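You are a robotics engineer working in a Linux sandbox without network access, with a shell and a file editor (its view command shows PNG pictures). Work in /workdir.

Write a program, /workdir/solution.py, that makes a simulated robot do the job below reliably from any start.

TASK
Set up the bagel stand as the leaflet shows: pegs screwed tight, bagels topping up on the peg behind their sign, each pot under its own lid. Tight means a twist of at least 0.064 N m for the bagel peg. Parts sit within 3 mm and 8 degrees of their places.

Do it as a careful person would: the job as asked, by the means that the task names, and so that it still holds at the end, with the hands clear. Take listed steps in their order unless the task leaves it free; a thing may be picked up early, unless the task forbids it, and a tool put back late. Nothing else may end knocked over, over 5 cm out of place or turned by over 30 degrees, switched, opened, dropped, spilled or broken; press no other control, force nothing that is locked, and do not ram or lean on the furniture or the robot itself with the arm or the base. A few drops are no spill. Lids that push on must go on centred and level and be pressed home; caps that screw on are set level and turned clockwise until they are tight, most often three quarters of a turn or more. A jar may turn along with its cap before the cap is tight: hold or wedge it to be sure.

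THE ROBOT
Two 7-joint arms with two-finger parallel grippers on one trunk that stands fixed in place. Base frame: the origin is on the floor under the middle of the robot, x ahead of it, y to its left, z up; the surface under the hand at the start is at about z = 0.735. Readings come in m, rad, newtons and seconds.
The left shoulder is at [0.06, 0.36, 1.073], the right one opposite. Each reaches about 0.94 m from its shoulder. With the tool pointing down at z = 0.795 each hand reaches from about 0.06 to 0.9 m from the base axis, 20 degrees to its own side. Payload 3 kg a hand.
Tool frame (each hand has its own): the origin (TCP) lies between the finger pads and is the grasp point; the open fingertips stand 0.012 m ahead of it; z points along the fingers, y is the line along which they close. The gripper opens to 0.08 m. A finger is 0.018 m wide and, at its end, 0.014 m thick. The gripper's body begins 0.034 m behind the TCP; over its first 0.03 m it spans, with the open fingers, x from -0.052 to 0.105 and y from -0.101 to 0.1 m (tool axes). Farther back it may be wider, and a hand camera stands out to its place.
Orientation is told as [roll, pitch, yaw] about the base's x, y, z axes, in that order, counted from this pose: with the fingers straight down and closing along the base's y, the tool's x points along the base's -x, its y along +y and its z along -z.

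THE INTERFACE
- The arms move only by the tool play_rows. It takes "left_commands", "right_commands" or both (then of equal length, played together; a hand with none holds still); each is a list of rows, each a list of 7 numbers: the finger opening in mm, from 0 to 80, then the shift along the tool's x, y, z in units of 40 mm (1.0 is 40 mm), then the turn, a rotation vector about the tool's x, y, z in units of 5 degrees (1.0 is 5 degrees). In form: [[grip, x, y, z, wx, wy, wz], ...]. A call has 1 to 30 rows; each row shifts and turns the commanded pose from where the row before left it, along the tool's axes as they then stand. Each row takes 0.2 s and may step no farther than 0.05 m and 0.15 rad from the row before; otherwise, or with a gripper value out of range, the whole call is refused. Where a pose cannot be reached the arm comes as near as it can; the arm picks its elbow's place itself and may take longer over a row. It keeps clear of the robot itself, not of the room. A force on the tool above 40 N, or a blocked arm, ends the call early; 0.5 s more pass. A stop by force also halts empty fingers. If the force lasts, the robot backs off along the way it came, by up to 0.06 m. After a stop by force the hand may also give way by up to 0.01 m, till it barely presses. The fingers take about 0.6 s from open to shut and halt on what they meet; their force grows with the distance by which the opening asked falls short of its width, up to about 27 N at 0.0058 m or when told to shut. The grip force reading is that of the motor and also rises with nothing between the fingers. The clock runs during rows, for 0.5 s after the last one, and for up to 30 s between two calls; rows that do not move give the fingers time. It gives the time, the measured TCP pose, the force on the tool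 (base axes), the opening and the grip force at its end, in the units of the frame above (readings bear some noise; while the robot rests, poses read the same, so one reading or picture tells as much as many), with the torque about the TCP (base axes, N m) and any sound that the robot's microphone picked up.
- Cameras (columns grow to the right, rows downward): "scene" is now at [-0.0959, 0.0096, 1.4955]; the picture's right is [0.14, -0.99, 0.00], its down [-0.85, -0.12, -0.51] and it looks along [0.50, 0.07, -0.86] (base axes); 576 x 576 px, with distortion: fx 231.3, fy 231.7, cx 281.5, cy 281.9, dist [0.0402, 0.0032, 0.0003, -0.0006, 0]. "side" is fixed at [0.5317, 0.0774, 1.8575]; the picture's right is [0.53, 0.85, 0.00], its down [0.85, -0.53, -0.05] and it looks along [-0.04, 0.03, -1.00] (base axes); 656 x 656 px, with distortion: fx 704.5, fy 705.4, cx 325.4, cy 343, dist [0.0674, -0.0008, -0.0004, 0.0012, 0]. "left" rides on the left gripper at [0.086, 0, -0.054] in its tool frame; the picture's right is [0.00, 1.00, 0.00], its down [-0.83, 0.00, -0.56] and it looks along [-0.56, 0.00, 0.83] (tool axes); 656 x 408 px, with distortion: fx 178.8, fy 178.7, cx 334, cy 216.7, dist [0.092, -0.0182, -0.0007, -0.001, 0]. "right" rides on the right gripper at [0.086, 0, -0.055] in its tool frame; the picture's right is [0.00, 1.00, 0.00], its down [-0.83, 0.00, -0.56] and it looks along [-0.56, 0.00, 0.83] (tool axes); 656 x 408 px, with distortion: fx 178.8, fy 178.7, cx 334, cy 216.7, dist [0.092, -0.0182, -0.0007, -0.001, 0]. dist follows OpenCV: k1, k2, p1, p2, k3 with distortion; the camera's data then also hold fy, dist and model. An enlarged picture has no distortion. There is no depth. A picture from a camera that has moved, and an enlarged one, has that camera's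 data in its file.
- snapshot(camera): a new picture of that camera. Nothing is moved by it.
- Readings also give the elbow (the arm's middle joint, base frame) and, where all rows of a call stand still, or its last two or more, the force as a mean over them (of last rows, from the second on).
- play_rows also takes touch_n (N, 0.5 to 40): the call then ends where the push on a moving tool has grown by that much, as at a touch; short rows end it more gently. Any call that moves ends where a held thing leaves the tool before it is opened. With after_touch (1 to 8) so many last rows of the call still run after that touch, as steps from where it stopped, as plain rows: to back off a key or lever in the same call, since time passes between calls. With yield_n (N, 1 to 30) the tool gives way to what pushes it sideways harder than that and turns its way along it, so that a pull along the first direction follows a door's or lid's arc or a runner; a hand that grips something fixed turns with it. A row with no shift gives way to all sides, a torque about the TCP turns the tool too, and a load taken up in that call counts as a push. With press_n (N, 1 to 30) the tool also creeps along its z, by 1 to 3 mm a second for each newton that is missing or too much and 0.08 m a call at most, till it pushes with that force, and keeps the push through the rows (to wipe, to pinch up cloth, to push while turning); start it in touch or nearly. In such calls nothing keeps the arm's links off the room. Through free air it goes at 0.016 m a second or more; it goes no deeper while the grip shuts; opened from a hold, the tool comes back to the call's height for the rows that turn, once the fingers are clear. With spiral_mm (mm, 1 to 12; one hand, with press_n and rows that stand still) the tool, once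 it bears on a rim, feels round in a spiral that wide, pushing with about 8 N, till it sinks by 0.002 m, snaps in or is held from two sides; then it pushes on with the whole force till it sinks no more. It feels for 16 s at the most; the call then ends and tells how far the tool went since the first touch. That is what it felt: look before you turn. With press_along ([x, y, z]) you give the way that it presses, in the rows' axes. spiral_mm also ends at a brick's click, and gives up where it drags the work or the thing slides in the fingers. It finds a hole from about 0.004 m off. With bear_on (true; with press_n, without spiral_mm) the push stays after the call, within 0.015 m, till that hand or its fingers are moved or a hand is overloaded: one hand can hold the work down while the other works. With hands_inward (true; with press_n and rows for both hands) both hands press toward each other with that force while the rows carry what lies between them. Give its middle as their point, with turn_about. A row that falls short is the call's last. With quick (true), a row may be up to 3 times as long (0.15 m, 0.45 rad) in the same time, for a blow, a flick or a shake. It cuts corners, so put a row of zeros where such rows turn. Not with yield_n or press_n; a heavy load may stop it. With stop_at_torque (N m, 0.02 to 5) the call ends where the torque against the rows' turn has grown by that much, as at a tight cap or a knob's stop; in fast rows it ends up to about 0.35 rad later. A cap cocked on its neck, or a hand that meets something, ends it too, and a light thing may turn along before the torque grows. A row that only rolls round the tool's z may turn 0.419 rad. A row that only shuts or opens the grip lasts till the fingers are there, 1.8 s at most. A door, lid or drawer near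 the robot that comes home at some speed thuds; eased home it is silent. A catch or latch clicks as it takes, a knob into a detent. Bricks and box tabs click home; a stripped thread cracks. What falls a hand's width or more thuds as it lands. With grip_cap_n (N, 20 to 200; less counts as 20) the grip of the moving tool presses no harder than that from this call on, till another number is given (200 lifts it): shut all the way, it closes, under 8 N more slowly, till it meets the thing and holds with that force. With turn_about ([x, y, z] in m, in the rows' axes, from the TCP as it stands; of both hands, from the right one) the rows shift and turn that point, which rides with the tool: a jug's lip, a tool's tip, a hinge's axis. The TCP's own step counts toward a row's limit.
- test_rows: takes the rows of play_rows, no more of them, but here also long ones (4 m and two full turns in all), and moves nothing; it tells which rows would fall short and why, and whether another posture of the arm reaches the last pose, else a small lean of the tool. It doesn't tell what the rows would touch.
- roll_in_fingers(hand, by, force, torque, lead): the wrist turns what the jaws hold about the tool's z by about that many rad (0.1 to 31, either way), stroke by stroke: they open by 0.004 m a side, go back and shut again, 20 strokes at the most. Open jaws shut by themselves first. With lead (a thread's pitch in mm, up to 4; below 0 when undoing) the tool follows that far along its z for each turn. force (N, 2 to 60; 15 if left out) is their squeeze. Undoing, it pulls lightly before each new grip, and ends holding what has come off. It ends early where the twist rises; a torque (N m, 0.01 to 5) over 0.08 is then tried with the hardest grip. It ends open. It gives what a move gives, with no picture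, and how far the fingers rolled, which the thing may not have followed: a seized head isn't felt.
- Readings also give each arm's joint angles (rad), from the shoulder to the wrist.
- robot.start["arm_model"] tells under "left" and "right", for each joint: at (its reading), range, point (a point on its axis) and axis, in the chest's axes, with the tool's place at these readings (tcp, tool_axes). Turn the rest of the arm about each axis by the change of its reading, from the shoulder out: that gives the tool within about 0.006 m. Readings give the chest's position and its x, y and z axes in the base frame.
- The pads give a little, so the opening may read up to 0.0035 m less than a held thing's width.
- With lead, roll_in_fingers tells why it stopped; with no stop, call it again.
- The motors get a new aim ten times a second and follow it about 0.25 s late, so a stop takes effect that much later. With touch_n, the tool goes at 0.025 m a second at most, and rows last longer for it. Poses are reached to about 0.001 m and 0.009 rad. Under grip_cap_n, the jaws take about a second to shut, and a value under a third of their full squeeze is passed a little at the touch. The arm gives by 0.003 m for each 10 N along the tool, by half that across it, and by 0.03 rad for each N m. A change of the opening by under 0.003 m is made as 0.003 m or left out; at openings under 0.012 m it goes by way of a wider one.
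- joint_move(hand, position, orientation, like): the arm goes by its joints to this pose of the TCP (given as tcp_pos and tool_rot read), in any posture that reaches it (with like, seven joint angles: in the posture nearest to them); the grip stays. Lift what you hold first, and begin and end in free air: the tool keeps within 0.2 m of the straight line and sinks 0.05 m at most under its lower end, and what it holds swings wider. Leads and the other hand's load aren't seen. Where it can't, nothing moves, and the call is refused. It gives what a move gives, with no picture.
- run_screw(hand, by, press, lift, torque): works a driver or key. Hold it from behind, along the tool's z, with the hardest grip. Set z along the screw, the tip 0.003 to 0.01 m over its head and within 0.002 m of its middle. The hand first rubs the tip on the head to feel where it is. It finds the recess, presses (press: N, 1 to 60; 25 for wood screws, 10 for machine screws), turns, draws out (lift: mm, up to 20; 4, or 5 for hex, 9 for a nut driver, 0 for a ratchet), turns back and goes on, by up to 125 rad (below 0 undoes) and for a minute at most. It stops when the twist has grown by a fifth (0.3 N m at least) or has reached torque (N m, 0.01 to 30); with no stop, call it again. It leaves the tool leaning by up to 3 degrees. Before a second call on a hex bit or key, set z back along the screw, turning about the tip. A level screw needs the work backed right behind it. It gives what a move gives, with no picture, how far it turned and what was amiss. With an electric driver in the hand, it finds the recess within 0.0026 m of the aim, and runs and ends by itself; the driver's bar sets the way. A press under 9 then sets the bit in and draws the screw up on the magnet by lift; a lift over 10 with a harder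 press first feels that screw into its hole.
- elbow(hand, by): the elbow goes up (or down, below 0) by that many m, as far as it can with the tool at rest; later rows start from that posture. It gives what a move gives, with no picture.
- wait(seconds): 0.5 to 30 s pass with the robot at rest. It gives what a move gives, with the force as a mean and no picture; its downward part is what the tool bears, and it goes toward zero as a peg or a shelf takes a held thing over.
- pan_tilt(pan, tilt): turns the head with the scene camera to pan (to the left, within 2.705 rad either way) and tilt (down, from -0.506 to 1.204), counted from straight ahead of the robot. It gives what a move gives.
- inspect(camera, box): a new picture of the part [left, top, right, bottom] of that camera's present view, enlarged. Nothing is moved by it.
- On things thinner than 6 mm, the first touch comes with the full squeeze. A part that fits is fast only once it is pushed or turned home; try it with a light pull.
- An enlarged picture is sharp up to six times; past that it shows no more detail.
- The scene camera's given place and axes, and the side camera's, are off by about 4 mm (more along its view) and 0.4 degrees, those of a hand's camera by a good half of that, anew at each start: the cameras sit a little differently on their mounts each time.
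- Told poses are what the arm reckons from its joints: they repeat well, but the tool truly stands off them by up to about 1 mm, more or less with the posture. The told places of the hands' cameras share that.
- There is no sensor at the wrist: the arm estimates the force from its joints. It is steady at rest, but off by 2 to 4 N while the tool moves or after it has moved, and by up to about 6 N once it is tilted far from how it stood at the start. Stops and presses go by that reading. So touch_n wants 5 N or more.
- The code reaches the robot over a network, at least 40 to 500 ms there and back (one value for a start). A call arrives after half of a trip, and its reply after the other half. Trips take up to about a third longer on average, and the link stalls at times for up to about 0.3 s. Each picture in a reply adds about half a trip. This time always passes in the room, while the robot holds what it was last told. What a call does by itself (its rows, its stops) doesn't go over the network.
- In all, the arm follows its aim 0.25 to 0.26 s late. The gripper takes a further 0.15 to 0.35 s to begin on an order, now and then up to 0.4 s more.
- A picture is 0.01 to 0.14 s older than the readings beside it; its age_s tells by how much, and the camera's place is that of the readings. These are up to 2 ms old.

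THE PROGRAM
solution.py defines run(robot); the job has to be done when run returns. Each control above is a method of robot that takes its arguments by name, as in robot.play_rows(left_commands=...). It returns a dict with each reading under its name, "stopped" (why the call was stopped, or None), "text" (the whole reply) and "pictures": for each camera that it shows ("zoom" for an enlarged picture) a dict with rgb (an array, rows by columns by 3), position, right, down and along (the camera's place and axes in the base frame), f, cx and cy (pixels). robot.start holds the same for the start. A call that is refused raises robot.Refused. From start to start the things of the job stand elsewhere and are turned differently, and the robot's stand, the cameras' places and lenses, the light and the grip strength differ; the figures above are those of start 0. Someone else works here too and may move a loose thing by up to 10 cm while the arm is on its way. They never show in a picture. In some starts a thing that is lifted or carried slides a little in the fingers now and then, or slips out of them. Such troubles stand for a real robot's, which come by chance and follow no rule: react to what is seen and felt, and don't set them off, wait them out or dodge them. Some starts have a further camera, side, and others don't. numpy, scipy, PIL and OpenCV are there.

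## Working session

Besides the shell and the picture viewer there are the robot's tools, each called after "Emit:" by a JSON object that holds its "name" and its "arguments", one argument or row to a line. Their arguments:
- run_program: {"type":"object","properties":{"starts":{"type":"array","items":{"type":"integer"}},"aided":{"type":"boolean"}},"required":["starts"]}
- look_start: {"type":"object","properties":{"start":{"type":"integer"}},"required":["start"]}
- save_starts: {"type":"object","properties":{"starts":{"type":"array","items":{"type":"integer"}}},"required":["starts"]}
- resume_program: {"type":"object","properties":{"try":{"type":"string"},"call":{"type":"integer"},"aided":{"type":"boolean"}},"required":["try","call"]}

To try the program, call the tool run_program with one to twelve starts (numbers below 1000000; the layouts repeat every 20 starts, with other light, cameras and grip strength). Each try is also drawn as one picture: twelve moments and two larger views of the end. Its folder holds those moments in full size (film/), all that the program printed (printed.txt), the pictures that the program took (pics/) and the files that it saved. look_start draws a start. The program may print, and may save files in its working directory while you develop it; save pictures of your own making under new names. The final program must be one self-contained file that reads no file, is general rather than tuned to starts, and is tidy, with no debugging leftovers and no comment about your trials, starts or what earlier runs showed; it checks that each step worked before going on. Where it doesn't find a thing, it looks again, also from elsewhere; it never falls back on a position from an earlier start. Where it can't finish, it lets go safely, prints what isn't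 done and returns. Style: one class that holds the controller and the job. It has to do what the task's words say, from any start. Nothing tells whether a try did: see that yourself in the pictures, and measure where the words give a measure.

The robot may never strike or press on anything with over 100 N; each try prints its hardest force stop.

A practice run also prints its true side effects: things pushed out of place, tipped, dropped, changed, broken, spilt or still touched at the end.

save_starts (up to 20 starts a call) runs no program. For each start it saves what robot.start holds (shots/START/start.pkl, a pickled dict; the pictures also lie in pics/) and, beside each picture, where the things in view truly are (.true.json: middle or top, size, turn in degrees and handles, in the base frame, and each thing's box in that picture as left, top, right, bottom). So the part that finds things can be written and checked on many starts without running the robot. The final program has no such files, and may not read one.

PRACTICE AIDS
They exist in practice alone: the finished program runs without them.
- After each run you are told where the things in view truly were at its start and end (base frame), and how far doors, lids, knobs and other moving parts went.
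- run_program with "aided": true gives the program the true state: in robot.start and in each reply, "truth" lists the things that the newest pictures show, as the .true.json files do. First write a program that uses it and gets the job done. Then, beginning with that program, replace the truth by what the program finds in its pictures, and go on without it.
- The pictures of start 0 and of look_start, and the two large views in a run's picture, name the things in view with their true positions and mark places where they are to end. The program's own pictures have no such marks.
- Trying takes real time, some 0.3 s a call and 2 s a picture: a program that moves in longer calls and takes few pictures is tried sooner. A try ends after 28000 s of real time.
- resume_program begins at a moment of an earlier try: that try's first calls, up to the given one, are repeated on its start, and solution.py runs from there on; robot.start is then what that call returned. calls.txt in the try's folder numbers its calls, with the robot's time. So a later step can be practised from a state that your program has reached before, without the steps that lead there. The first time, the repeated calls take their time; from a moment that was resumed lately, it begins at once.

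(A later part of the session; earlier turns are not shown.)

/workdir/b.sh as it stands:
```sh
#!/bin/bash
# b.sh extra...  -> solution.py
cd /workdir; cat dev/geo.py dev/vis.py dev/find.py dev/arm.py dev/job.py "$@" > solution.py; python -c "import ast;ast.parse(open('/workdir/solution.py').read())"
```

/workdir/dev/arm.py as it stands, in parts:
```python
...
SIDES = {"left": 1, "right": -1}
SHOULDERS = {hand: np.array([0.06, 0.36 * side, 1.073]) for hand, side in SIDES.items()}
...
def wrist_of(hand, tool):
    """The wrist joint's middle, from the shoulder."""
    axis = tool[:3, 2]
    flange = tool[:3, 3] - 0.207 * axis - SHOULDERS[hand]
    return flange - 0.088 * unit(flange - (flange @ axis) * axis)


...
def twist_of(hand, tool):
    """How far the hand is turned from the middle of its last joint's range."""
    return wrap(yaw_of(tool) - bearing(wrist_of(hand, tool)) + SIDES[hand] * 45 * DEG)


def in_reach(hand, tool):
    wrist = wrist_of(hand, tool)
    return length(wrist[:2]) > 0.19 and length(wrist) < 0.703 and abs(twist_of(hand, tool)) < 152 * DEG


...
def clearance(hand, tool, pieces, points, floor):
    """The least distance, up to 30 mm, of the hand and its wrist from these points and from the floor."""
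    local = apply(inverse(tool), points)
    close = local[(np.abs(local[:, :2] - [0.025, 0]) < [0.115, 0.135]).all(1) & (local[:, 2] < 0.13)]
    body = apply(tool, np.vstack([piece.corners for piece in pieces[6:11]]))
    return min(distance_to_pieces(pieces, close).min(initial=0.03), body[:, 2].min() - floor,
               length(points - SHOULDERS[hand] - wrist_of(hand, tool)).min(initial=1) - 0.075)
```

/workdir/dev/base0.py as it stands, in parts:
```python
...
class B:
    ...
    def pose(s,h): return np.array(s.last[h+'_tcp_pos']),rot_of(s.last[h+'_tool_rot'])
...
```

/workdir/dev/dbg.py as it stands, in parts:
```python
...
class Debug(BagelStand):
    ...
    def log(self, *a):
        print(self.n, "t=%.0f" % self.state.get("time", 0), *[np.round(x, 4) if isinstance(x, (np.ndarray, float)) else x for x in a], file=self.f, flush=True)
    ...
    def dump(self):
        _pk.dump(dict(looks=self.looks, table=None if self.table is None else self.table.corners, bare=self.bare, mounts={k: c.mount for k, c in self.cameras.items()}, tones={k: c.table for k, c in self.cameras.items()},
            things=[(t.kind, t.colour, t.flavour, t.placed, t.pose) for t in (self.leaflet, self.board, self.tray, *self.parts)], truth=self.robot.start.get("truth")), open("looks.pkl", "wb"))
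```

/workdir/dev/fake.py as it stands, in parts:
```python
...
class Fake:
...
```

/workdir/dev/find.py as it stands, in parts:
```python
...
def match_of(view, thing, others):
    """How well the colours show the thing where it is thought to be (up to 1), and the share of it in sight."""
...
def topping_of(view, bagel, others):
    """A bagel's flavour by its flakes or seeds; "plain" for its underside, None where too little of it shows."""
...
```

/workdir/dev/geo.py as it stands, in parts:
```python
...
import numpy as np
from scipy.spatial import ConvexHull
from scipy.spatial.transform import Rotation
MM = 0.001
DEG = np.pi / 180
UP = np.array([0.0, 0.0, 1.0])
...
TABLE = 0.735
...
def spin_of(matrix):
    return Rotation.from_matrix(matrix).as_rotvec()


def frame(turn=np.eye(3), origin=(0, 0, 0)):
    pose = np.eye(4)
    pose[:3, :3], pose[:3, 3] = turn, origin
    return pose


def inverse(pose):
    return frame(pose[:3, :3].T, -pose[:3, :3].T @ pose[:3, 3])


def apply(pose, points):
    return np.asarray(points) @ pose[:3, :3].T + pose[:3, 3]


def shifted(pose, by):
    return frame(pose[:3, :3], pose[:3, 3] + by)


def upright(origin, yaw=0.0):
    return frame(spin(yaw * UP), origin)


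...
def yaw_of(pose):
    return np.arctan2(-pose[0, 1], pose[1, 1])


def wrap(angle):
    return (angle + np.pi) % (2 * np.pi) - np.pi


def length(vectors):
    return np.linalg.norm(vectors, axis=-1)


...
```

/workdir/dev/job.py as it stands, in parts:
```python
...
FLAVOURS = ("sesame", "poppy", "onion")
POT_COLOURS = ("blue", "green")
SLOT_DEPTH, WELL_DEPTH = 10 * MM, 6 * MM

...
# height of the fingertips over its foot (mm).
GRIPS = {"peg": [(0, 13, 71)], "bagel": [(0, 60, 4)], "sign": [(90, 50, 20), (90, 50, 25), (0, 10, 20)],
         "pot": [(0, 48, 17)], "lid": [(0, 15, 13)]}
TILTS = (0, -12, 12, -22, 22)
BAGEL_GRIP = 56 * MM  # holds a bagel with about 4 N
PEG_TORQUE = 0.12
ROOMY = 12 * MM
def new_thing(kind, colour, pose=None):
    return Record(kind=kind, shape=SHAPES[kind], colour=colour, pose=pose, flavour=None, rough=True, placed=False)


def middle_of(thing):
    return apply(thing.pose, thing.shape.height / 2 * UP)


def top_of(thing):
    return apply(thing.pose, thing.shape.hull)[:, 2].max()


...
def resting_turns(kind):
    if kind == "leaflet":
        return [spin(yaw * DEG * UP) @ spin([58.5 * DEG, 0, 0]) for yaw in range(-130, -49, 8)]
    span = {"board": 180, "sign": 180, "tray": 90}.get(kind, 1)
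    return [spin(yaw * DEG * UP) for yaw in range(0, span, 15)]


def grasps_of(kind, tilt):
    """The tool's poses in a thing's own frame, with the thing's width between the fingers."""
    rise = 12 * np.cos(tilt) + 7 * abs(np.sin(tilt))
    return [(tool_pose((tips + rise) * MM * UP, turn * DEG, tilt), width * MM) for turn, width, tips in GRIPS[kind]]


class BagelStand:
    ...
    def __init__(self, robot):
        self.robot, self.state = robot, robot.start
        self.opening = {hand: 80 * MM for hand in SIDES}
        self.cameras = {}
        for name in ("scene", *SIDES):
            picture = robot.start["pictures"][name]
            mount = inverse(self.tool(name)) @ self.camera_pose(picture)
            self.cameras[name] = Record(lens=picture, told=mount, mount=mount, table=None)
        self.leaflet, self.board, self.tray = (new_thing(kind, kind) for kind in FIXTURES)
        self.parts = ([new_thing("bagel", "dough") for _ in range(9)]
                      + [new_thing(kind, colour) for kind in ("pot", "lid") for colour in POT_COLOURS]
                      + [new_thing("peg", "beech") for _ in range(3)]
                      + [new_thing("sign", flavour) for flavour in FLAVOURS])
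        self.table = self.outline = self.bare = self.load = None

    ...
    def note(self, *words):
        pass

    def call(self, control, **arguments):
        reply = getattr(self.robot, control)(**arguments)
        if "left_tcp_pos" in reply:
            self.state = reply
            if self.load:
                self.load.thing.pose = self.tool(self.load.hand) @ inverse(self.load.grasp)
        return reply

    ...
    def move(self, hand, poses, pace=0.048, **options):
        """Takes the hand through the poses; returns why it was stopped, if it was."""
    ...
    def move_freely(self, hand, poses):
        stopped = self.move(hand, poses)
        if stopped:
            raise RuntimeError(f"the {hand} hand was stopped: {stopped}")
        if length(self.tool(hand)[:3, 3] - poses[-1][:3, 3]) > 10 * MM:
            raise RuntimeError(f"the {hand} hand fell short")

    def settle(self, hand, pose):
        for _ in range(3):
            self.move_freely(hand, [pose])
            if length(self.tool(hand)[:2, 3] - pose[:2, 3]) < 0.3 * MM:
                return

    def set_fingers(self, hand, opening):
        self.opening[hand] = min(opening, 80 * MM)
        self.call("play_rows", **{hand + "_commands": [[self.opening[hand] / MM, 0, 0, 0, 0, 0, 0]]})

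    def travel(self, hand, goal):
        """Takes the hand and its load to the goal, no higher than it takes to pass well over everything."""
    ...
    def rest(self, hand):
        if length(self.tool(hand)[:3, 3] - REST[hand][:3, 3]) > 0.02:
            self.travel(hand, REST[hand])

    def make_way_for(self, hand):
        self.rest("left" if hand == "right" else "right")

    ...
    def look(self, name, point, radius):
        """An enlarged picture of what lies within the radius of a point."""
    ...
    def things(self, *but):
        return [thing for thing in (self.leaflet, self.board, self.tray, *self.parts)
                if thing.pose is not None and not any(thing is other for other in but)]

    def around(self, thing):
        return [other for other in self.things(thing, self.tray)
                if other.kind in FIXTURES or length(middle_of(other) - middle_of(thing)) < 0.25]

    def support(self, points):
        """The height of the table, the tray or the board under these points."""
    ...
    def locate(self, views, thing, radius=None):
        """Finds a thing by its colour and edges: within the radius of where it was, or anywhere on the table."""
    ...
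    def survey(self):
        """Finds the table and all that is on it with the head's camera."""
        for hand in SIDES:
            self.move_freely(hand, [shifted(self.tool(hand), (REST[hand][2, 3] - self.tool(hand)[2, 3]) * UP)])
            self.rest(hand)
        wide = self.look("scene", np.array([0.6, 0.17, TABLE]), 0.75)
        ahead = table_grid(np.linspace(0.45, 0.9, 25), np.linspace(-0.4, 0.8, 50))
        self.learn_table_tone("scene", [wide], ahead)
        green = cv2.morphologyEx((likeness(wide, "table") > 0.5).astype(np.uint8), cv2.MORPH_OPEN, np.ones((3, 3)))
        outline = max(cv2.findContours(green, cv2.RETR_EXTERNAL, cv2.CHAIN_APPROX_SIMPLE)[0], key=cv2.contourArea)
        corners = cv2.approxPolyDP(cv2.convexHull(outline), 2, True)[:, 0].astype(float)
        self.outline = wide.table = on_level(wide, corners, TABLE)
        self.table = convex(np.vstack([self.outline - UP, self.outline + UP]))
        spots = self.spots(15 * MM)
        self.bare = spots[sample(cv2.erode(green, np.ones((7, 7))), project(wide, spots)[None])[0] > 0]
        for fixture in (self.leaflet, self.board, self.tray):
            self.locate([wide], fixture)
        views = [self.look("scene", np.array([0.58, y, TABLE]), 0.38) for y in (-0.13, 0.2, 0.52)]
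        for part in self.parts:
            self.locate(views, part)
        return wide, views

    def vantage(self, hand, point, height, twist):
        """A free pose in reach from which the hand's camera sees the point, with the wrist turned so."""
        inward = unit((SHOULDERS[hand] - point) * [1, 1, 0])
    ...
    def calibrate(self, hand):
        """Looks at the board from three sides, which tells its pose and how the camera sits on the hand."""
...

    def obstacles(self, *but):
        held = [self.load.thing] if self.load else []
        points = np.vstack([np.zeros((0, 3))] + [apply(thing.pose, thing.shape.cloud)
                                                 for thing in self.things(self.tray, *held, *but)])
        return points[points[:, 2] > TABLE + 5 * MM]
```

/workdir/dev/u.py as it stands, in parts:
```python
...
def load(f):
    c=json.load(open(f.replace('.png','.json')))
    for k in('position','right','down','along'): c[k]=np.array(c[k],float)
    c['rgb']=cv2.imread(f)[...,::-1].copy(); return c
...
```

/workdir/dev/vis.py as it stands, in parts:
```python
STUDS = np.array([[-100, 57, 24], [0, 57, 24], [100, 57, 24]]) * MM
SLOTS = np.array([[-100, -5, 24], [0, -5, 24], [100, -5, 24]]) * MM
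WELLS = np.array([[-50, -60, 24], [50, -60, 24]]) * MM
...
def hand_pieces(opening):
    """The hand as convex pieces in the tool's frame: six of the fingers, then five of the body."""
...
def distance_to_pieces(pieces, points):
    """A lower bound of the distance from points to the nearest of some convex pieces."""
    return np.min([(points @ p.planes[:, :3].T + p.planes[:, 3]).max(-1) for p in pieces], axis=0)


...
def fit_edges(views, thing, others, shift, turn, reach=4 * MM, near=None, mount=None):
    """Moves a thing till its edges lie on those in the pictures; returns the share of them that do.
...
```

```bash
cd /workdir && python - <<'E'
s=open('dev/job.py').read()
s=s.replace('"bagel": [(0, 60, 4)]','"bagel": [(0, 60, 5)]')
old=s[s.index("    def obstacles(self"):]
s=s.replace(old,'''    def loose(self):
        return [part for part in self.parts if not part.placed and not (self.load and self.load.thing is part)]

    def refresh(self, view):
        """Brings the loose things in a hand's picture up to date."""
        strayed = []
        for thing in self.loose():
            if thing.pose is None:
                strayed.append(thing)
                continue
            match, sight = match_of(view, thing, self.things(thing))
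            if sight > 0.6 and (thing.rough or match < 0.5) and not self.locate([view], thing, 0.02):
                strayed.append(thing)
        for thing in strayed:
            self.locate([view], thing, None if thing.pose is None else 0.13)

    def measure_board(self, view, near):
        trial = new_thing("board", "board", self.board.pose)
        share = fit_edges([view], trial, self.around(self.board), [2 * MM, 2 * MM, 0.7 * MM],
                          [0.1 * DEG, 0.1 * DEG, 0.6 * DEG], 3 * MM, near)
        self.note("board", float(share), (trial.pose[:3, 3] - self.board.pose[:3, 3]) / MM, (yaw_of(trial.pose) - yaw_of(self.board.pose)) / DEG)
        if share < 0.6:
            raise RuntimeError("the board is not where it was")
        self.board.pose = upright(np.r_[trial.pose[:2, 3], TABLE], yaw_of(trial.pose))
        return trial.pose

    def measure_load(self, view):
        """Finds how the held thing sits in the fingers."""
        thing = self.load.thing
        thing.pose = view.tool @ inverse(self.load.grasp)
        before = thing.pose
        for reach in (6 * MM, 2 * MM):
            share = fit_edges([view], thing, self.around(thing), [2 * MM] * 3, [2 * DEG] * 3, reach)
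        match = match_of(view, thing, self.things(thing))[0]
        self.note("load", float(share), float(match), (thing.pose[:3, 3] - before[:3, 3]) @ view.tool[:3, :3] / MM, spin_of(thing.pose[:3, :3] @ before[:3, :3].T) @ view.tool[:3, :3] / DEG)
        if share < 0.4:
            raise RuntimeError(f"the {thing.kind} does not sit in the fingers as it should")
        self.load.grasp = inverse(thing.pose) @ view.tool

    # ------------------------------------------------------------ planning

    def obstacles(self, *but):
        held = [self.load.thing] if self.load else []
        points = np.vstack([np.zeros((0, 3))] + [apply(thing.pose, thing.shape.cloud)
                                                 for thing in self.things(self.tray, *held, *but)])
        return points[points[:, 2] > TABLE + 5 * MM]

    def site(self, thing, pose):
        """A pose of a thing, with what the hand has to keep clear of there."""
        floor = self.support(pose[None, :3, 3])[0]
        under = [other for other in self.parts if other.placed and length(other.pose[:2, 3] - pose[:2, 3]) < 10 * MM]
        points = self.obstacles(thing, *under)
        return Record(pose=pose, floor=floor,
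                      points=points[(length(points[:, :2] - pose[:2, 3]) < 0.33) & (points[:, 2] > floor + MM)])

    def best_tool(self, hand, kind, site, grasp, opening):
        """The merit (zero at best) and the pose of the tool that holds a thing at a site with the most room."""
        pieces, twist, choices = hand_pieces(opening), twist_of(hand, self.tool(hand)), []
        for turn in range(0, 360, 180 if kind == "sign" else 15):
            tool = site.pose @ upright((0, 0, 0), turn * DEG) @ grasp
            if in_reach(hand, tool) and in_reach(hand, shifted(tool, 0.08 * UP)) and not any(
                    hand == other and np.allclose(tool, pose, atol=0.02) for other, pose in self.beyond_reach):
                strain = max(length(wrist_of(hand, tool)) - 0.685, 0) / 0.01 + (twist_of(hand, tool) / 2.4) ** 8
                choices.append((strain + abs(twist_of(hand, tool) - twist) / 1.5 + (1 + tool[2, 2]) * 25, tool))
        best = (-np.inf, None)
        for cost, tool in sorted(choices, key=lambda choice: choice[0]):
            if -cost > best[0]:
                room = clearance(hand, tool, pieces, site.points, site.floor)
                merit = -cost - 15 * max(1 - room / ROOMY, 0) ** 2
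                if room > 1.5 * MM and merit > best[0]:
                    best = (merit, tool)
        return best

    def holds(self, thing, site, room, tilts=TILTS):
        """For each hand and grasp that can be used at a site: its merit, its tool pose and the thing's width."""
        found = {}
        for hand in SIDES:
            for tilt in tilts:
                for index, (grasp, width) in enumerate(grasps_of(thing.kind, tilt * DEG)):
                    merit, tool = self.best_tool(hand, thing.kind, site, grasp, width + 2 * room)
                    if tool is not None:
                        found[hand, tilt, index] = Record(merit=merit - index / 4, hand=hand, tool=tool, width=width)
        return found

    def best_transfer(self, picks, puts):
        plans = [Record(merit=pick.merit + puts[key].merit - (pick.hand != self.busy_hand), pick=pick, put=puts[key])
                 for key, pick in picks.items() if key in puts]
        return max(plans, key=lambda plan: plan.merit, default=Record(merit=-np.inf))

    def free_spots(self, thing, towards):
        """Bare places on the table with room for the thing, those on the way to a point first."""
        spots = self.spots(25 * MM)
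        spots = spots[(distance_to_pieces([self.table], spots) < -50 * MM)
                      & np.all([length((spots - shoulder)[:, :2]) < 0.77 for shoulder in SHOULDERS.values()], axis=0)]
        points = np.vstack([self.obstacles(thing), apply(self.tray.pose, self.tray.shape.cloud)])
        room = cKDTree(points[:, :2]).query(spots[:, :2])[0]
        spots, room = spots[room > 45 * MM], room[room > 45 * MM]
        detour = length(spots - middle_of(thing)) + length(spots - towards) / 2
        return spots[np.argsort(detour - 6 * np.minimum(room, 0.08))]

    def plan(self, thing, step):
        """How to bring a thing to its place: at once, or by way of a spot from where that can be done."""
        picks = self.holds(thing, self.site(thing, thing.pose), 8 * MM)
        goal = self.board.pose @ step.release
        puts = self.holds(thing, self.site(thing, goal), 4 * MM, TILTS[:1] if thing.kind == "peg" else TILTS)
        best = self.best_transfer(picks, puts)
        best.via = None
        for spot in self.free_spots(thing, goal[:3, 3])[:24:3] if best.merit < -10 and picks and puts else ():
            for turn in resting_turns(thing.kind)[::2]:
                site = self.site(thing, frame(turn, spot))
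                halts = self.holds(thing, site, 8 * MM)
                plan = self.best_transfer(picks, halts)
                plan.merit += self.best_transfer(halts, puts).merit - 3
                if plan.merit > best.merit:
                    best, plan.via = plan, site.pose
            if best.merit > -10:
                break
        best.thing = thing
        return best

    # ------------------------------------------------------------ handling

    def fetch(self, step):
        """Takes up a thing for this step; returns the plan for it."""
        plan = max((self.plan(thing, step) for thing in self.candidates(step)), key=lambda plan: plan.merit)
        thing = plan.thing
        for _ in range(4):
            if plan.merit == -np.inf:
                raise RuntimeError(f"no hand can bring the {thing.kind} to its place")
            hand, tool = plan.pick.hand, plan.pick.tool
            self.note("plan", hand, float(plan.merit), "via", None if plan.via is None else plan.via[:2, 3], "pick", tool[:3, 3], twist_of(hand, tool) / DEG, np.arccos(-tool[2, 2]) / DEG,
                      "put", plan.put.tool[:3, 3], twist_of(hand, plan.put.tool) / DEG)
            self.make_way_for(hand)
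            self.opening[hand] = plan.pick.width + 16 * MM
            clear = top_of(thing) + 14 * MM - tool[2, 3]
            self.travel(hand, shifted(tool, (clear + 55 * MM) * UP))
            view = self.look(hand, middle_of(thing), 0.18)
            self.refresh(view)
            if not (self.locate([view], thing, 0.012) or self.locate([view], thing, 0.13)):
                thing.pose = None
                raise RuntimeError(f"the {thing.kind} is not where it was")
            if thing.kind == "bagel":
                for bagel in self.loose():
                    if bagel.kind == "bagel" and bagel.pose is not None:
                        bagel.flavour = topping_of(view, bagel, self.around(bagel)) or bagel.flavour
                if thing.flavour != step.flavour:
                    raise RuntimeError("that bagel has another topping")
            plan = self.plan(thing, step)
            if plan.merit > -np.inf and plan.pick.hand == hand and self.is_close(plan.pick.tool, tool, 15 * MM, 20 * DEG):
                if self.close_in(plan, clear):
                    return plan
                plan = self.plan(thing, step)
        raise RuntimeError(f"the {thing.kind} could not be taken")

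    @staticmethod
    def is_close(pose, other, shift, turn):
        return length(pose[:3, 3] - other[:3, 3]) < shift and length(spin_of(pose[:3, :3].T @ other[:3, :3])) < turn

    def close_in(self, plan, clear):
        """From above a thing: looks once more from close by, then goes down, grips it and lifts it."""
        hand, thing = plan.pick.hand, plan.thing
        grasp = inverse(thing.pose) @ plan.pick.tool
        self.opening[hand] = plan.pick.width + 16 * MM
        self.move_freely(hand, [shifted(plan.pick.tool, (clear + 6 * MM) * UP)])
        view = self.look(hand, middle_of(thing), 0.085)
        if not self.locate([view], thing, 0.006) or length(apply(thing.pose, grasp[:3, 3]) - plan.pick.tool[:3, 3]) > 5 * MM:
            self.move_freely(hand, [shifted(self.tool(hand), 50 * MM * UP)])
            return False
        tool = frame(plan.pick.tool[:3, :3], apply(thing.pose, grasp[:3, 3]))
        stopped = self.move(hand, [shifted(tool, clear * UP), tool], touch_n=6)
        if stopped:
            raise RuntimeError(f"the fingers met something on the way to the {thing.kind}")
        self.load = Record(hand=hand, thing=thing, width=plan.pick.width, grasp=inverse(thing.pose) @ self.tool(hand))
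        self.set_fingers(hand, BAGEL_GRIP if thing.kind == "bagel" else 0)
        self.note("grip", self.state[hand + "_gripper_width"], self.state[hand + "_gripper_force"], (self.tool(hand)[:3, 3] - tool[:3, 3]) / MM)
        self.check_hold()
        self.move_freely(hand, [shifted(self.tool(hand), 30 * MM * UP)])
        self.check_hold()
        return True

    def check_hold(self):
        width, force = (self.state[self.load.hand + reading] for reading in ("_gripper_width", "_gripper_force"))
        if not (-4.5 * MM < width - self.load.width < 2.5 * MM and force > 1.2):
            raise RuntimeError(f"the fingers do not hold the {self.load.thing.kind}")

    def tool_for(self, goal):
        """The tool's pose that brings the load to the goal with the least turn."""
        thing = self.load.thing
        turn = wrap(2 * (yaw_of(thing.pose) - yaw_of(goal))) / 2 if thing.kind == "sign" else 0
        return upright(goal[:3, 3], yaw_of(thing.pose) - turn) @ self.load.grasp

    def let_go(self):
        hand, width = self.load.hand, self.state[self.load.hand + "_gripper_width"]
        self.load = None
        self.set_fingers(hand, width + 10 * MM)

    def set_down(self, plan):
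        """Stands the load on the table at the spot on its way."""
        hand = self.load.hand
        self.travel(hand, shifted(plan.put.tool, 30 * MM * UP))
        self.check_hold()
        self.measure_load(self.look(hand, middle_of(plan.thing), 0.085))
        tool = self.tool_for(plan.via)
        self.move_freely(hand, [shifted(tool, 8 * MM * UP)])
        self.move(hand, [shifted(tool, -0.5 * MM * UP)], touch_n=5)
        self.let_go()
        plan.thing.pose = upright(np.r_[plan.thing.pose[:2, 3], plan.via[2, 3]], yaw_of(plan.thing.pose))
        self.back_off(hand, plan.thing)

    def back_off(self, hand, thing):
        tool = self.tool(hand)
        self.move_freely(hand, [shifted(tool, (top_of(thing) + 40 * MM - tool[2, 3]) * UP)])

    def aim(self, step):
        """Measures the load and the board in one picture; returns the tool's pose that joins them."""
        hand = self.load.hand
        self.check_hold()
        entry = apply(self.board.pose, step.release[:3, 3] + step.depth * UP)
        view = self.look(hand, (entry + middle_of(self.load.thing)) / 2, 0.12)
        self.measure_load(view)
        return self.tool_for(self.measure_board(view, entry) @ step.release)

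    def insert(self, plan, step):
        """Lowers the load into its place."""
        hand = self.load.hand
        self.travel(hand, shifted(plan.put.tool, (step.depth + 22 * MM) * UP))
        for _ in range(4):
            tool = self.aim(step)
            self.settle(hand, shifted(tool, (step.depth + 5 * MM) * UP))
            if step.kind in ("peg", "sign"):
                tool = self.aim(step)
                self.settle(hand, shifted(tool, (step.depth + 2 * MM) * UP))
            self.note("entry", (self.tool(hand)[:3, 3] - tool[:3, 3]) / MM, spin_of(self.tool(hand)[:3, :3] @ tool[:3, :3].T) / DEG)
            stopped = self.move(hand, [shifted(tool, -0.5 * MM * UP)], pace=0.004, touch_n=5)
            self.note("seated", stopped, (self.tool(hand)[:3, 3] - tool[:3, 3]) / MM, self.state[hand + "_force"])
            if self.tool(hand)[2, 3] - tool[2, 3] < (step.depth + 3 * MM if step.kind == "peg" else 3 * MM):
                return
            self.move_freely(hand, [shifted(self.tool(hand), (tool[2, 3] + step.depth + 15 * MM - self.tool(hand)[2, 3]) * UP)])
        raise RuntimeError(f"the {step.kind} does not go into its place")

    def offset_from_place(self, hand, thing, step):
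        """Looks at a thing that was put in its place; returns its pose against that place."""
        thing.pose = self.board.pose @ step.place @ upright((0, 0, 0), 0)
        view = self.look(hand, middle_of(thing), 0.12)
        goal = self.measure_board(view, middle_of(thing)) @ step.place
        thing.pose = goal
        share = fit_edges([view], thing, self.around(thing), [2 * MM, 2 * MM, 3 * MM], [2 * DEG] * 3, 6 * MM)
        offset = inverse(goal) @ thing.pose
        self.note("placed", step.name, float(share), match_of(view, thing, self.things(thing)), offset[:3, 3] / MM, spin_of(offset[:3, :3]) / DEG)
        return offset

    def screw(self, hand, thing, step):
        for _ in range(4):
            reply = self.call("roll_in_fingers", hand=hand, by=20, torque=PEG_TORQUE, lead=1.0)
            self.note("roll", self.tool(hand)[:3, 3], reply["text"][:200].replace("\\n", " "))
            if "twist" in reply["text"]:
                break
        self.load = None
        self.set_fingers(hand, 30 * MM)

    # ------------------------------------------------------------ the steps

    def candidates(self, step):
        return [thing for thing in self.loose() if thing.pose is not None and thing.kind == step.kind
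                and step.label in (thing.colour, thing.flavour)]

    def steps(self):
        def step(kind, label, place, rise, depth, drop=0):
            return Record(kind=kind, label=label, flavour=label, name=f"{label} {kind}", depth=depth * MM,
                          place=upright(place + rise * MM * UP), release=upright(place + (rise + drop) * MM * UP))

        steps = [step("peg", "beech", stud, 0, 9) for stud in STUDS]
        for rise in (13, 33, 53):
            drop = max(48 - rise, 0.5)
            steps += [step("bagel", flavour, stud, rise, 96 - rise - drop, drop) for flavour, stud in zip(FLAVOURS, STUDS)]
        steps += [step("sign", flavour, slot, -SLOT_DEPTH, SLOT_DEPTH) for flavour, slot in zip(FLAVOURS, SLOTS)]
        steps += [step("pot", colour, well, -WELL_DEPTH, WELL_DEPTH) for colour, well in zip(POT_COLOURS, WELLS)]
        return steps + [step("lid", colour, well, 28 - WELL_DEPTH, 6) for colour, well in zip(POT_COLOURS, WELLS)]

    def do_step(self, step):
        self.note("STEP", step.name)
        while True:
            plan = self.fetch(step)
            hand, thing = plan.pick.hand, plan.thing
            if plan.via is None:
                break
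            self.set_down(plan)
        self.insert(plan, step)
        if step.kind == "peg":
            self.screw(hand, thing, step)
        else:
            self.let_go()
        thing.pose, thing.placed = self.board.pose @ step.place, True
        tool = self.tool(hand)
        self.move_freely(hand, [shifted(tool, (max(top_of(thing), tool[2, 3]) + 50 * MM - tool[2, 3]) * UP)])
        self.offset_from_place(hand, thing, step)
''')
s=s.replace("SLOT_DEPTH, WELL_DEPTH = 10 * MM, 6 * MM","SLOT_DEPTH, WELL_DEPTH = 10, 6")
s=s.replace("self.bare = self.load = None","self.bare = self.load = self.busy_hand = None\n        self.beyond_reach = []")
s=s.replace('''        self.rest("left" if hand''','''        self.busy_hand = hand
        self.rest("left" if hand''')
s=s.replace('''            self.locate(views, part)
''','''            self.locate(views, part)
        for bagel in self.parts[:9]:
            for view in views if bagel.pose is not None else ():
                bagel.flavour = topping_of(view, bagel, self.around(bagel)) or bagel.flavour
''')
open('dev/job.py','w').write(s)
s=open('dev/geo.py').read()
s=s.replace("import ConvexHull","import ConvexHull, cKDTree")
open('dev/geo.py','w').write(s)
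E
./b.sh dev/dbg.py; cat > dev/t8.py <<'E'
import os; os.chdir('/tmp')
exec(open('/workdir/dev/fake.py').read())
for n in range(100,112):
    j=Debug(Fake(n)); j.survey(); t=time.time(); line=f'{n} '
    for st in j.steps():
        for k in range(3):
            c=j.candidates(st)
            if not c: line+='none '; break
            p=max((j.plan(th,st) for th in c),key=lambda p:p.merit)
            if p.merit==-np.inf: line+=f'FAIL({st.name}) '; break
            j.busy_hand=p.pick.hand
            line+=f"{st.kind[0]}{p.pick.hand[0].upper()}{-p.merit:.0f}"+(f"/{np.arccos(-p.pick.tool[2,2])/DEG:.0f}" if p.pick.tool[2,2]>-0.999 else '')+('>' if p.via is not None else ' ')
            if p.via is None: p.thing.pose=j.board.pose@st.place; p.thing.placed=True; break
            p.thing.pose=p.via
    print(line,round(time.time()-t))
E
python dev/t8.py
```

```text
100 pL1 pR1 pR0 bL1 bL0 bL0 bL0 bL0 bL0 bL0 bL0 bL0 sL8>sL3/12 sL4/12 sL9/12>sL3/12 pL0 pL1/12 lL0 lL0  6
101 pR5>pL1 pR5/12>pL1 pR7/12>pL1 bL0 bL0 bL0 bL0 bL0 bL0 bL0 bL0 bL0 sL4/12 sR5/12 FAIL(onion sign) pR2/12 pR1 lL1 lL0  4
102 pL1 pR1 pR1 bL1 bL0 bL0 bL0 bL0 bL0 bL1 bL0 bL0 sR5/12 sR5/12 sL6/12 pL1 pL1 lL0 lL0  4
103 pR5>pL1 FAIL(beech peg) FAIL(beech peg) bL0 bL0 bL0 bL0 bL0 bL0 bL0 bL1/12 bL0 sL5/22 sR6>sL2 sL3 pL1 pL1 lL0 lL0  4
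104 pR5>pL1 pR1 pR4/12>pR0 bL1 bL0 bL0 bL0 bL0 bL0 bL0 bL0 bL0 sR9/22 sR4/12 sR5/12 pR1 pR1 lR0 lR0  4
105 pL1 pL0 pL5/12>pL0 bL0 bL0 bL0 bL0 bL0 bL0 bL0 bL0 bL0 sL10>sR4/12 sR4/12 sR5/22 pR0 pR0 lR0 lR0  7
106 pL2 pR4>pL1 pL5/12>pL0 bL0 bL0 bL0 bL0 bL0 bL0 bL0 bL0 bL0 sL5/22 sL4/12 sL13/12>sL4/12 pL0 pL0 lL0 lL0  8
107 pR1 pR0 pR1 bL1 bL0 bL0 bL0 bL0 bL0 bL0 bL0 bL0 sL5/12 sL5/12 sL4/22 pL1 pL1 lL0 lL0  4
108 pR1 pR0 pR0 bL1 bL0 bL0 bL0 bL0 bL0 bL0 bL0 bL0 sL4/12 sL3/12 sL5/22 pL0 pL1 lL0 lL0  4
109 pR1 pR0 pR0 bL1 bL0 bL0 bL0 bL0 bL0 bL0 bL0 bL0 sL3/12 sL4/12 sL4/12 pL0 pL0 lL0 lL0  4
110 pR5>pL1 pR2 FAIL(beech peg) bL1 bL0 bL0 bL0 bL0 bL0 bL0 bL0 bL0 sR7>sL4/12 sR9/12>sL4/12 sR2 pL2/12 pL1/12 lL0 lL0  5
111 pR1 pL1 pR5/12>pL1 bL0 bL0 bL0 bL0 bL0 bL0 bL1 bL0 bL0 sL5/22 sL6/22 sL5/12 pL1 pL2 lL0 lL0  3
```

```bash
cd /workdir && cat > dev/t9.py <<'E'
import os; os.chdir('/tmp')
exec(open('/workdir/dev/fake.py').read())
np.set_printoptions(precision=3,suppress=True,linewidth=200)
for n in (101,103,110):
    j=Debug(Fake(n)); j.survey(); print(n,'leaflet',apply(j.leaflet.pose,[[-.212,-.15,0],[.212,-.15,0]]).ravel())
    for st in j.steps():
        for k in range(3):
            c=j.candidates(st)
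            p=max((j.plan(th,st) for th in c),key=lambda p:p.merit)
            if p.merit==-np.inf:
                goal=j.board.pose@st.release
                for th in c:
                    print(st.name,th.pose[:3,3],yaw_of(th.pose)/DEG,'picks',{k:round(v.merit) for k,v in j.holds(th,j.site(th,th.pose),0.008).items()},'goal',goal[:3,3],{k:round(v.merit) for k,v in j.holds(th,j.site(th,goal),0.004).items()}, len(j.free_spots(th,goal[:3,3])))
                break
            if p.via is None: p.thing.pose=j.board.pose@st.place; p.thing.placed=True; break
            p.thing.pose=p.via
E
python dev/t9.py | sed "s/'left'/L/g;s/'right'/R/g"
```

```text
101 leaflet [ 0.913  0.374  0.735  0.871 -0.048  0.735]
onion sign [0.814 0.037 0.735] 50.50063907109864 picks {} goal [0.641 0.118 0.749] {(L, 0, 0): -11, (L, 0, 1): -6, (L, -12, 0): -8, (L, -12, 1): -3, (L, 12, 0): -11, (L, 12, 1): -4, (L, -22, 0): -3, (L, -22, 1): -3, (L, 22, 0): -3, (L, 22, 1): -3, (R, 0, 0): -12, (R, 0, 1): -6, (R, -12, 0): -8, (R, -12, 1): -3, (R, 12, 0): -12, (R, 12, 1): -5, (R, -22, 0): -3, (R, -22, 1): -3, (R, 22, 0): -3, (R, 22, 1): -3} 20
103 leaflet [0.885 0.579 0.735 0.886 0.155 0.735]
beech peg [0.863 0.027 0.735] 0.036664570513390414 picks {} goal [0.654 0.329 0.759] {(L, 0, 0): 0, (L, -12, 0): -1, (L, 12, 0): -1, (L, -22, 0): -2, (L, 22, 0): -2} 32
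beech peg [0.882 0.092 0.735] -0.025287805373953923 picks {} goal [0.654 0.329 0.759] {(L, 0, 0): 0, (L, -12, 0): -1, (L, 12, 0): -1, (L, -22, 0): -2, (L, 22, 0): -2} 32
beech peg [0.863 0.027 0.735] 0.036664570513390414 picks {} goal [0.752 0.309 0.759] {(L, 0, 0): 0, (L, -12, 0): -1, (L, 12, 0): -1, (L, -22, 0): -2, (L, 22, 0): -2} 32
beech peg [0.882 0.092 0.735] -0.025287805373953923 picks {} goal [0.752 0.309 0.759] {(L, 0, 0): 0, (L, -12, 0): -1, (L, 12, 0): -1, (L, -22, 0): -2, (L, 22, 0): -2} 32
110 leaflet [ 0.928  0.392  0.735  0.912 -0.032  0.735]
beech peg [ 0.901 -0.132  0.735] -0.009821033208914389 picks {} goal [0.562 0.103 0.759] {(L, 0, 0): 0, (L, -12, 0): -1, (L, 12, 0): -1, (L, -22, 0): -2, (L, 22, 0): -2, (R, 0, 0): 0, (R, -12, 0): -1, (R, 12, 0): -1, (R, -22, 0): -2, (R, 22, 0): -2} 16
```

```bash
cd /workdir && sed -i 's/^TILTS = .*/TILTS = (0, -12, 12, -22, 22, -32, 32, -42)/' dev/job.py && cat > dev/x2.py <<'E'
def run(robot):
    j = Debug(robot)
    j.survey()
    for h in ("left", "right"):
        j.calibrate(h)
    st = j.steps()
    for i in ORDER:
        try:
            j.do_step(st[i])
        except RuntimeError as e:
            j.log("TROUBLE", e); print(e); break
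    j.dump()
ORDER = [0, 1, 3, 4, 6, 9, 12, 13, 15, 16, 17, 18]
E
./b.sh dev/dbg.py dev/x2.py; python dev/t8.py | grep -E "^(101|103|110)"
```

```text
101 pR5>pL1 pR5/12>pL1 pR7/12>pL1 bL0 bL0 bL0 bL0 bL0 bL0 bL0 bL0 bL0 sL4/12 sR5/12 sR17/32>sR4/12 pR2/12 pR1 lL1 lL0  13
103 pR5>pL1 pL12/32>pL0 pL12/32>pL0 bL0 bL0 bL0 bL0 bL0 bL0 bL0 bL1/12 bL0 sL5/22 sR9>sL6/12 sL6/12 pL1 pL1 lL0 lL0  11
110 pR5>pL1 pR2 pR13/32>pR0 bL1 bL0 bL0 bL0 bL0 bL0 bL0 bL0 bL0 sR7>sL4/12 sR9/12>sL4/12 sL3/12 pL1/12 pL1/12 lL0 lL0  10
```

Emit:
{"name": "run_program", "arguments": {
  "starts": [107,103]
}}

```text
start 107: the program ran to its end; ended at 313 s after 71 calls; force stops 0; side effects: none; picture: runs/008_start107/film.png
truly, at the start (base frame, m): bagel board middle [0.505, 0.17, 0.751], turned 69.0 degrees; sesame bagel middle [0.46, 0.517, 0.752], turned -84.0 degrees; sesame bagel middle [0.363, 0.595, 0.752], turned -14.0 degrees; sesame bagel middle [0.557, 0.44, 0.752], turned 56.0 degrees; sesame sign middle [0.513, -0.146, 0.752], turned 65.0 degrees; poppy bagel middle [0.538, 0.615, 0.752], turned -59.0 degrees; poppy bagel middle [0.373, 0.507, 0.752], turned 11.0 degrees; poppy bagel middle [0.47, 0.43, 0.752], turned 81.0 degrees; poppy sign middle [0.601, -0.108, 0.752], turned 31.0 degrees; onion bagel middle [0.383, 0.42, 0.752], turned -34.0 degrees; onion bagel middle [0.45, 0.605, 0.752], turned 36.0 degrees; onion bagel middle [0.548, 0.527, 0.752], turned 106.0 degrees; onion sign middle [0.595, -0.061, 0.752], turned 160.0 degrees; blue spread pot middle [0.449, -0.204, 0.752], turned -85.0 degrees; blue pot lid middle [0.379, -0.067, 0.748], turned -63.0 degrees; green spread pot middle [0.46, -0.052, 0.752], turned -88.0 degrees
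truly, at the end (base frame, m): bagel board middle [0.507, 0.17, 0.751], turned 69.0 degrees; sesame bagel middle [0.46, 0.517, 0.752], turned -84.0 degrees; sesame bagel middle [0.363, 0.595, 0.752], turned -14.0 degrees; sesame bagel middle [0.558, 0.44, 0.752], turned 65.0 degrees; sesame sign middle [0.513, -0.146, 0.752], turned 65.0 degrees; poppy bagel middle [0.538, 0.615, 0.752], turned -59.0 degrees; poppy bagel middle [0.373, 0.507, 0.752], turned 11.0 degrees; poppy bagel middle [0.47, 0.43, 0.752], turned 81.0 degrees; poppy sign middle [0.601, -0.108, 0.752], turned 31.0 degrees; onion bagel middle [0.383, 0.42, 0.752], turned -34.0 degrees; onion bagel middle [0.45, 0.605, 0.752], turned 36.0 degrees; onion bagel middle [0.548, 0.527, 0.752], turned 106.0 degrees; onion sign middle [0.595, -0.061, 0.752], turned 160.0 degrees; blue spread pot middle [0.449, -0.204, 0.752], turned -85.0 degrees; blue pot lid middle [0.379, -0.067, 0.748], turned -63.0 degrees; green spread pot middle [0.46, -0.052, 0.752], turned -88.0 degrees
the fingers do not hold the bagel

start 103: the program ran to its end; ended at 205 s after 68 calls; force stops 0; side effects: none; picture: runs/008_start103/film.png
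truly, at the start (base frame, m): bagel board middle [0.632, 0.279, 0.751], turned -12.0 degrees; sesame bagel middle [0.666, 0.598, 0.752], turned -101.0 degrees; sesame bagel middle [0.596, 0.701, 0.752], turned -31.0 degrees; sesame bagel middle [0.736, 0.495, 0.752], turned 39.0 degrees; sesame sign middle [0.74, 0.003, 0.752], turned -82.0 degrees; poppy bagel middle [0.769, 0.667, 0.752], turned -76.0 degrees; poppy bagel middle [0.58, 0.615, 0.752], turned -6.0 degrees; poppy bagel middle [0.649, 0.511, 0.752], turned 64.0 degrees; poppy sign middle [0.67, -0.175, 0.752], turned -72.0 degrees; onion bagel middle [0.563, 0.528, 0.752], turned -51.0 degrees; onion bagel middle [0.683, 0.684, 0.752], turned 19.0 degrees; onion bagel middle [0.752, 0.581, 0.752], turned 89.0 degrees; onion sign middle [0.57, 0.072, 0.752], turned -70.0 degrees; blue spread pot middle [0.62, -0.067, 0.752], turned -85.0 degrees; blue pot lid middle [0.5, 0.071, 0.748], turned -86.0 degrees; green spread pot middle [0.624, 0.013, 0.752], turned -87.0 degrees
truly, at the end (base frame, m): bagel board middle [0.631, 0.279, 0.751], turned -12.0 degrees; sesame bagel middle [0.666, 0.598, 0.752], turned -101.0 degrees; sesame bagel middle [0.596, 0.701, 0.752], turned -31.0 degrees; sesame bagel middle [0.736, 0.495, 0.752], turned 39.0 degrees; sesame sign middle [0.74, 0.003, 0.752], turned -82.0 degrees; poppy bagel middle [0.769, 0.667, 0.752], turned -76.0 degrees; poppy bagel middle [0.58, 0.615, 0.752], turned -6.0 degrees; poppy bagel middle [0.649, 0.511, 0.752], turned 64.0 degrees; poppy sign middle [0.67, -0.175, 0.752], turned -72.0 degrees; onion bagel middle [0.563, 0.528, 0.752], turned -51.0 degrees; onion bagel middle [0.683, 0.684, 0.752], turned 19.0 degrees; onion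 bagel middle [0.752, 0.581, 0.752], turned 89.0 degrees; onion sign middle [0.57, 0.072, 0.752], turned -70.0 degrees; blue spread pot middle [0.62, -0.067, 0.752], turned -85.0 degrees; blue pot lid middle [0.5, 0.071, 0.748], turned -86.0 degrees; green spread pot middle [0.624, 0.013, 0.752], turned -87.0 degrees
solution.py:946: RuntimeWarning: invalid value encountered in arccos
  self.note("plan", hand, float(plan.merit), "via", None if plan.via is None else plan.via[:2, 3], "pick", tool[:3, 3], twist_of(hand, tool) / DEG, np.arccos(-tool[2, 2]) / DEG,
the fingers do not hold the peg
```

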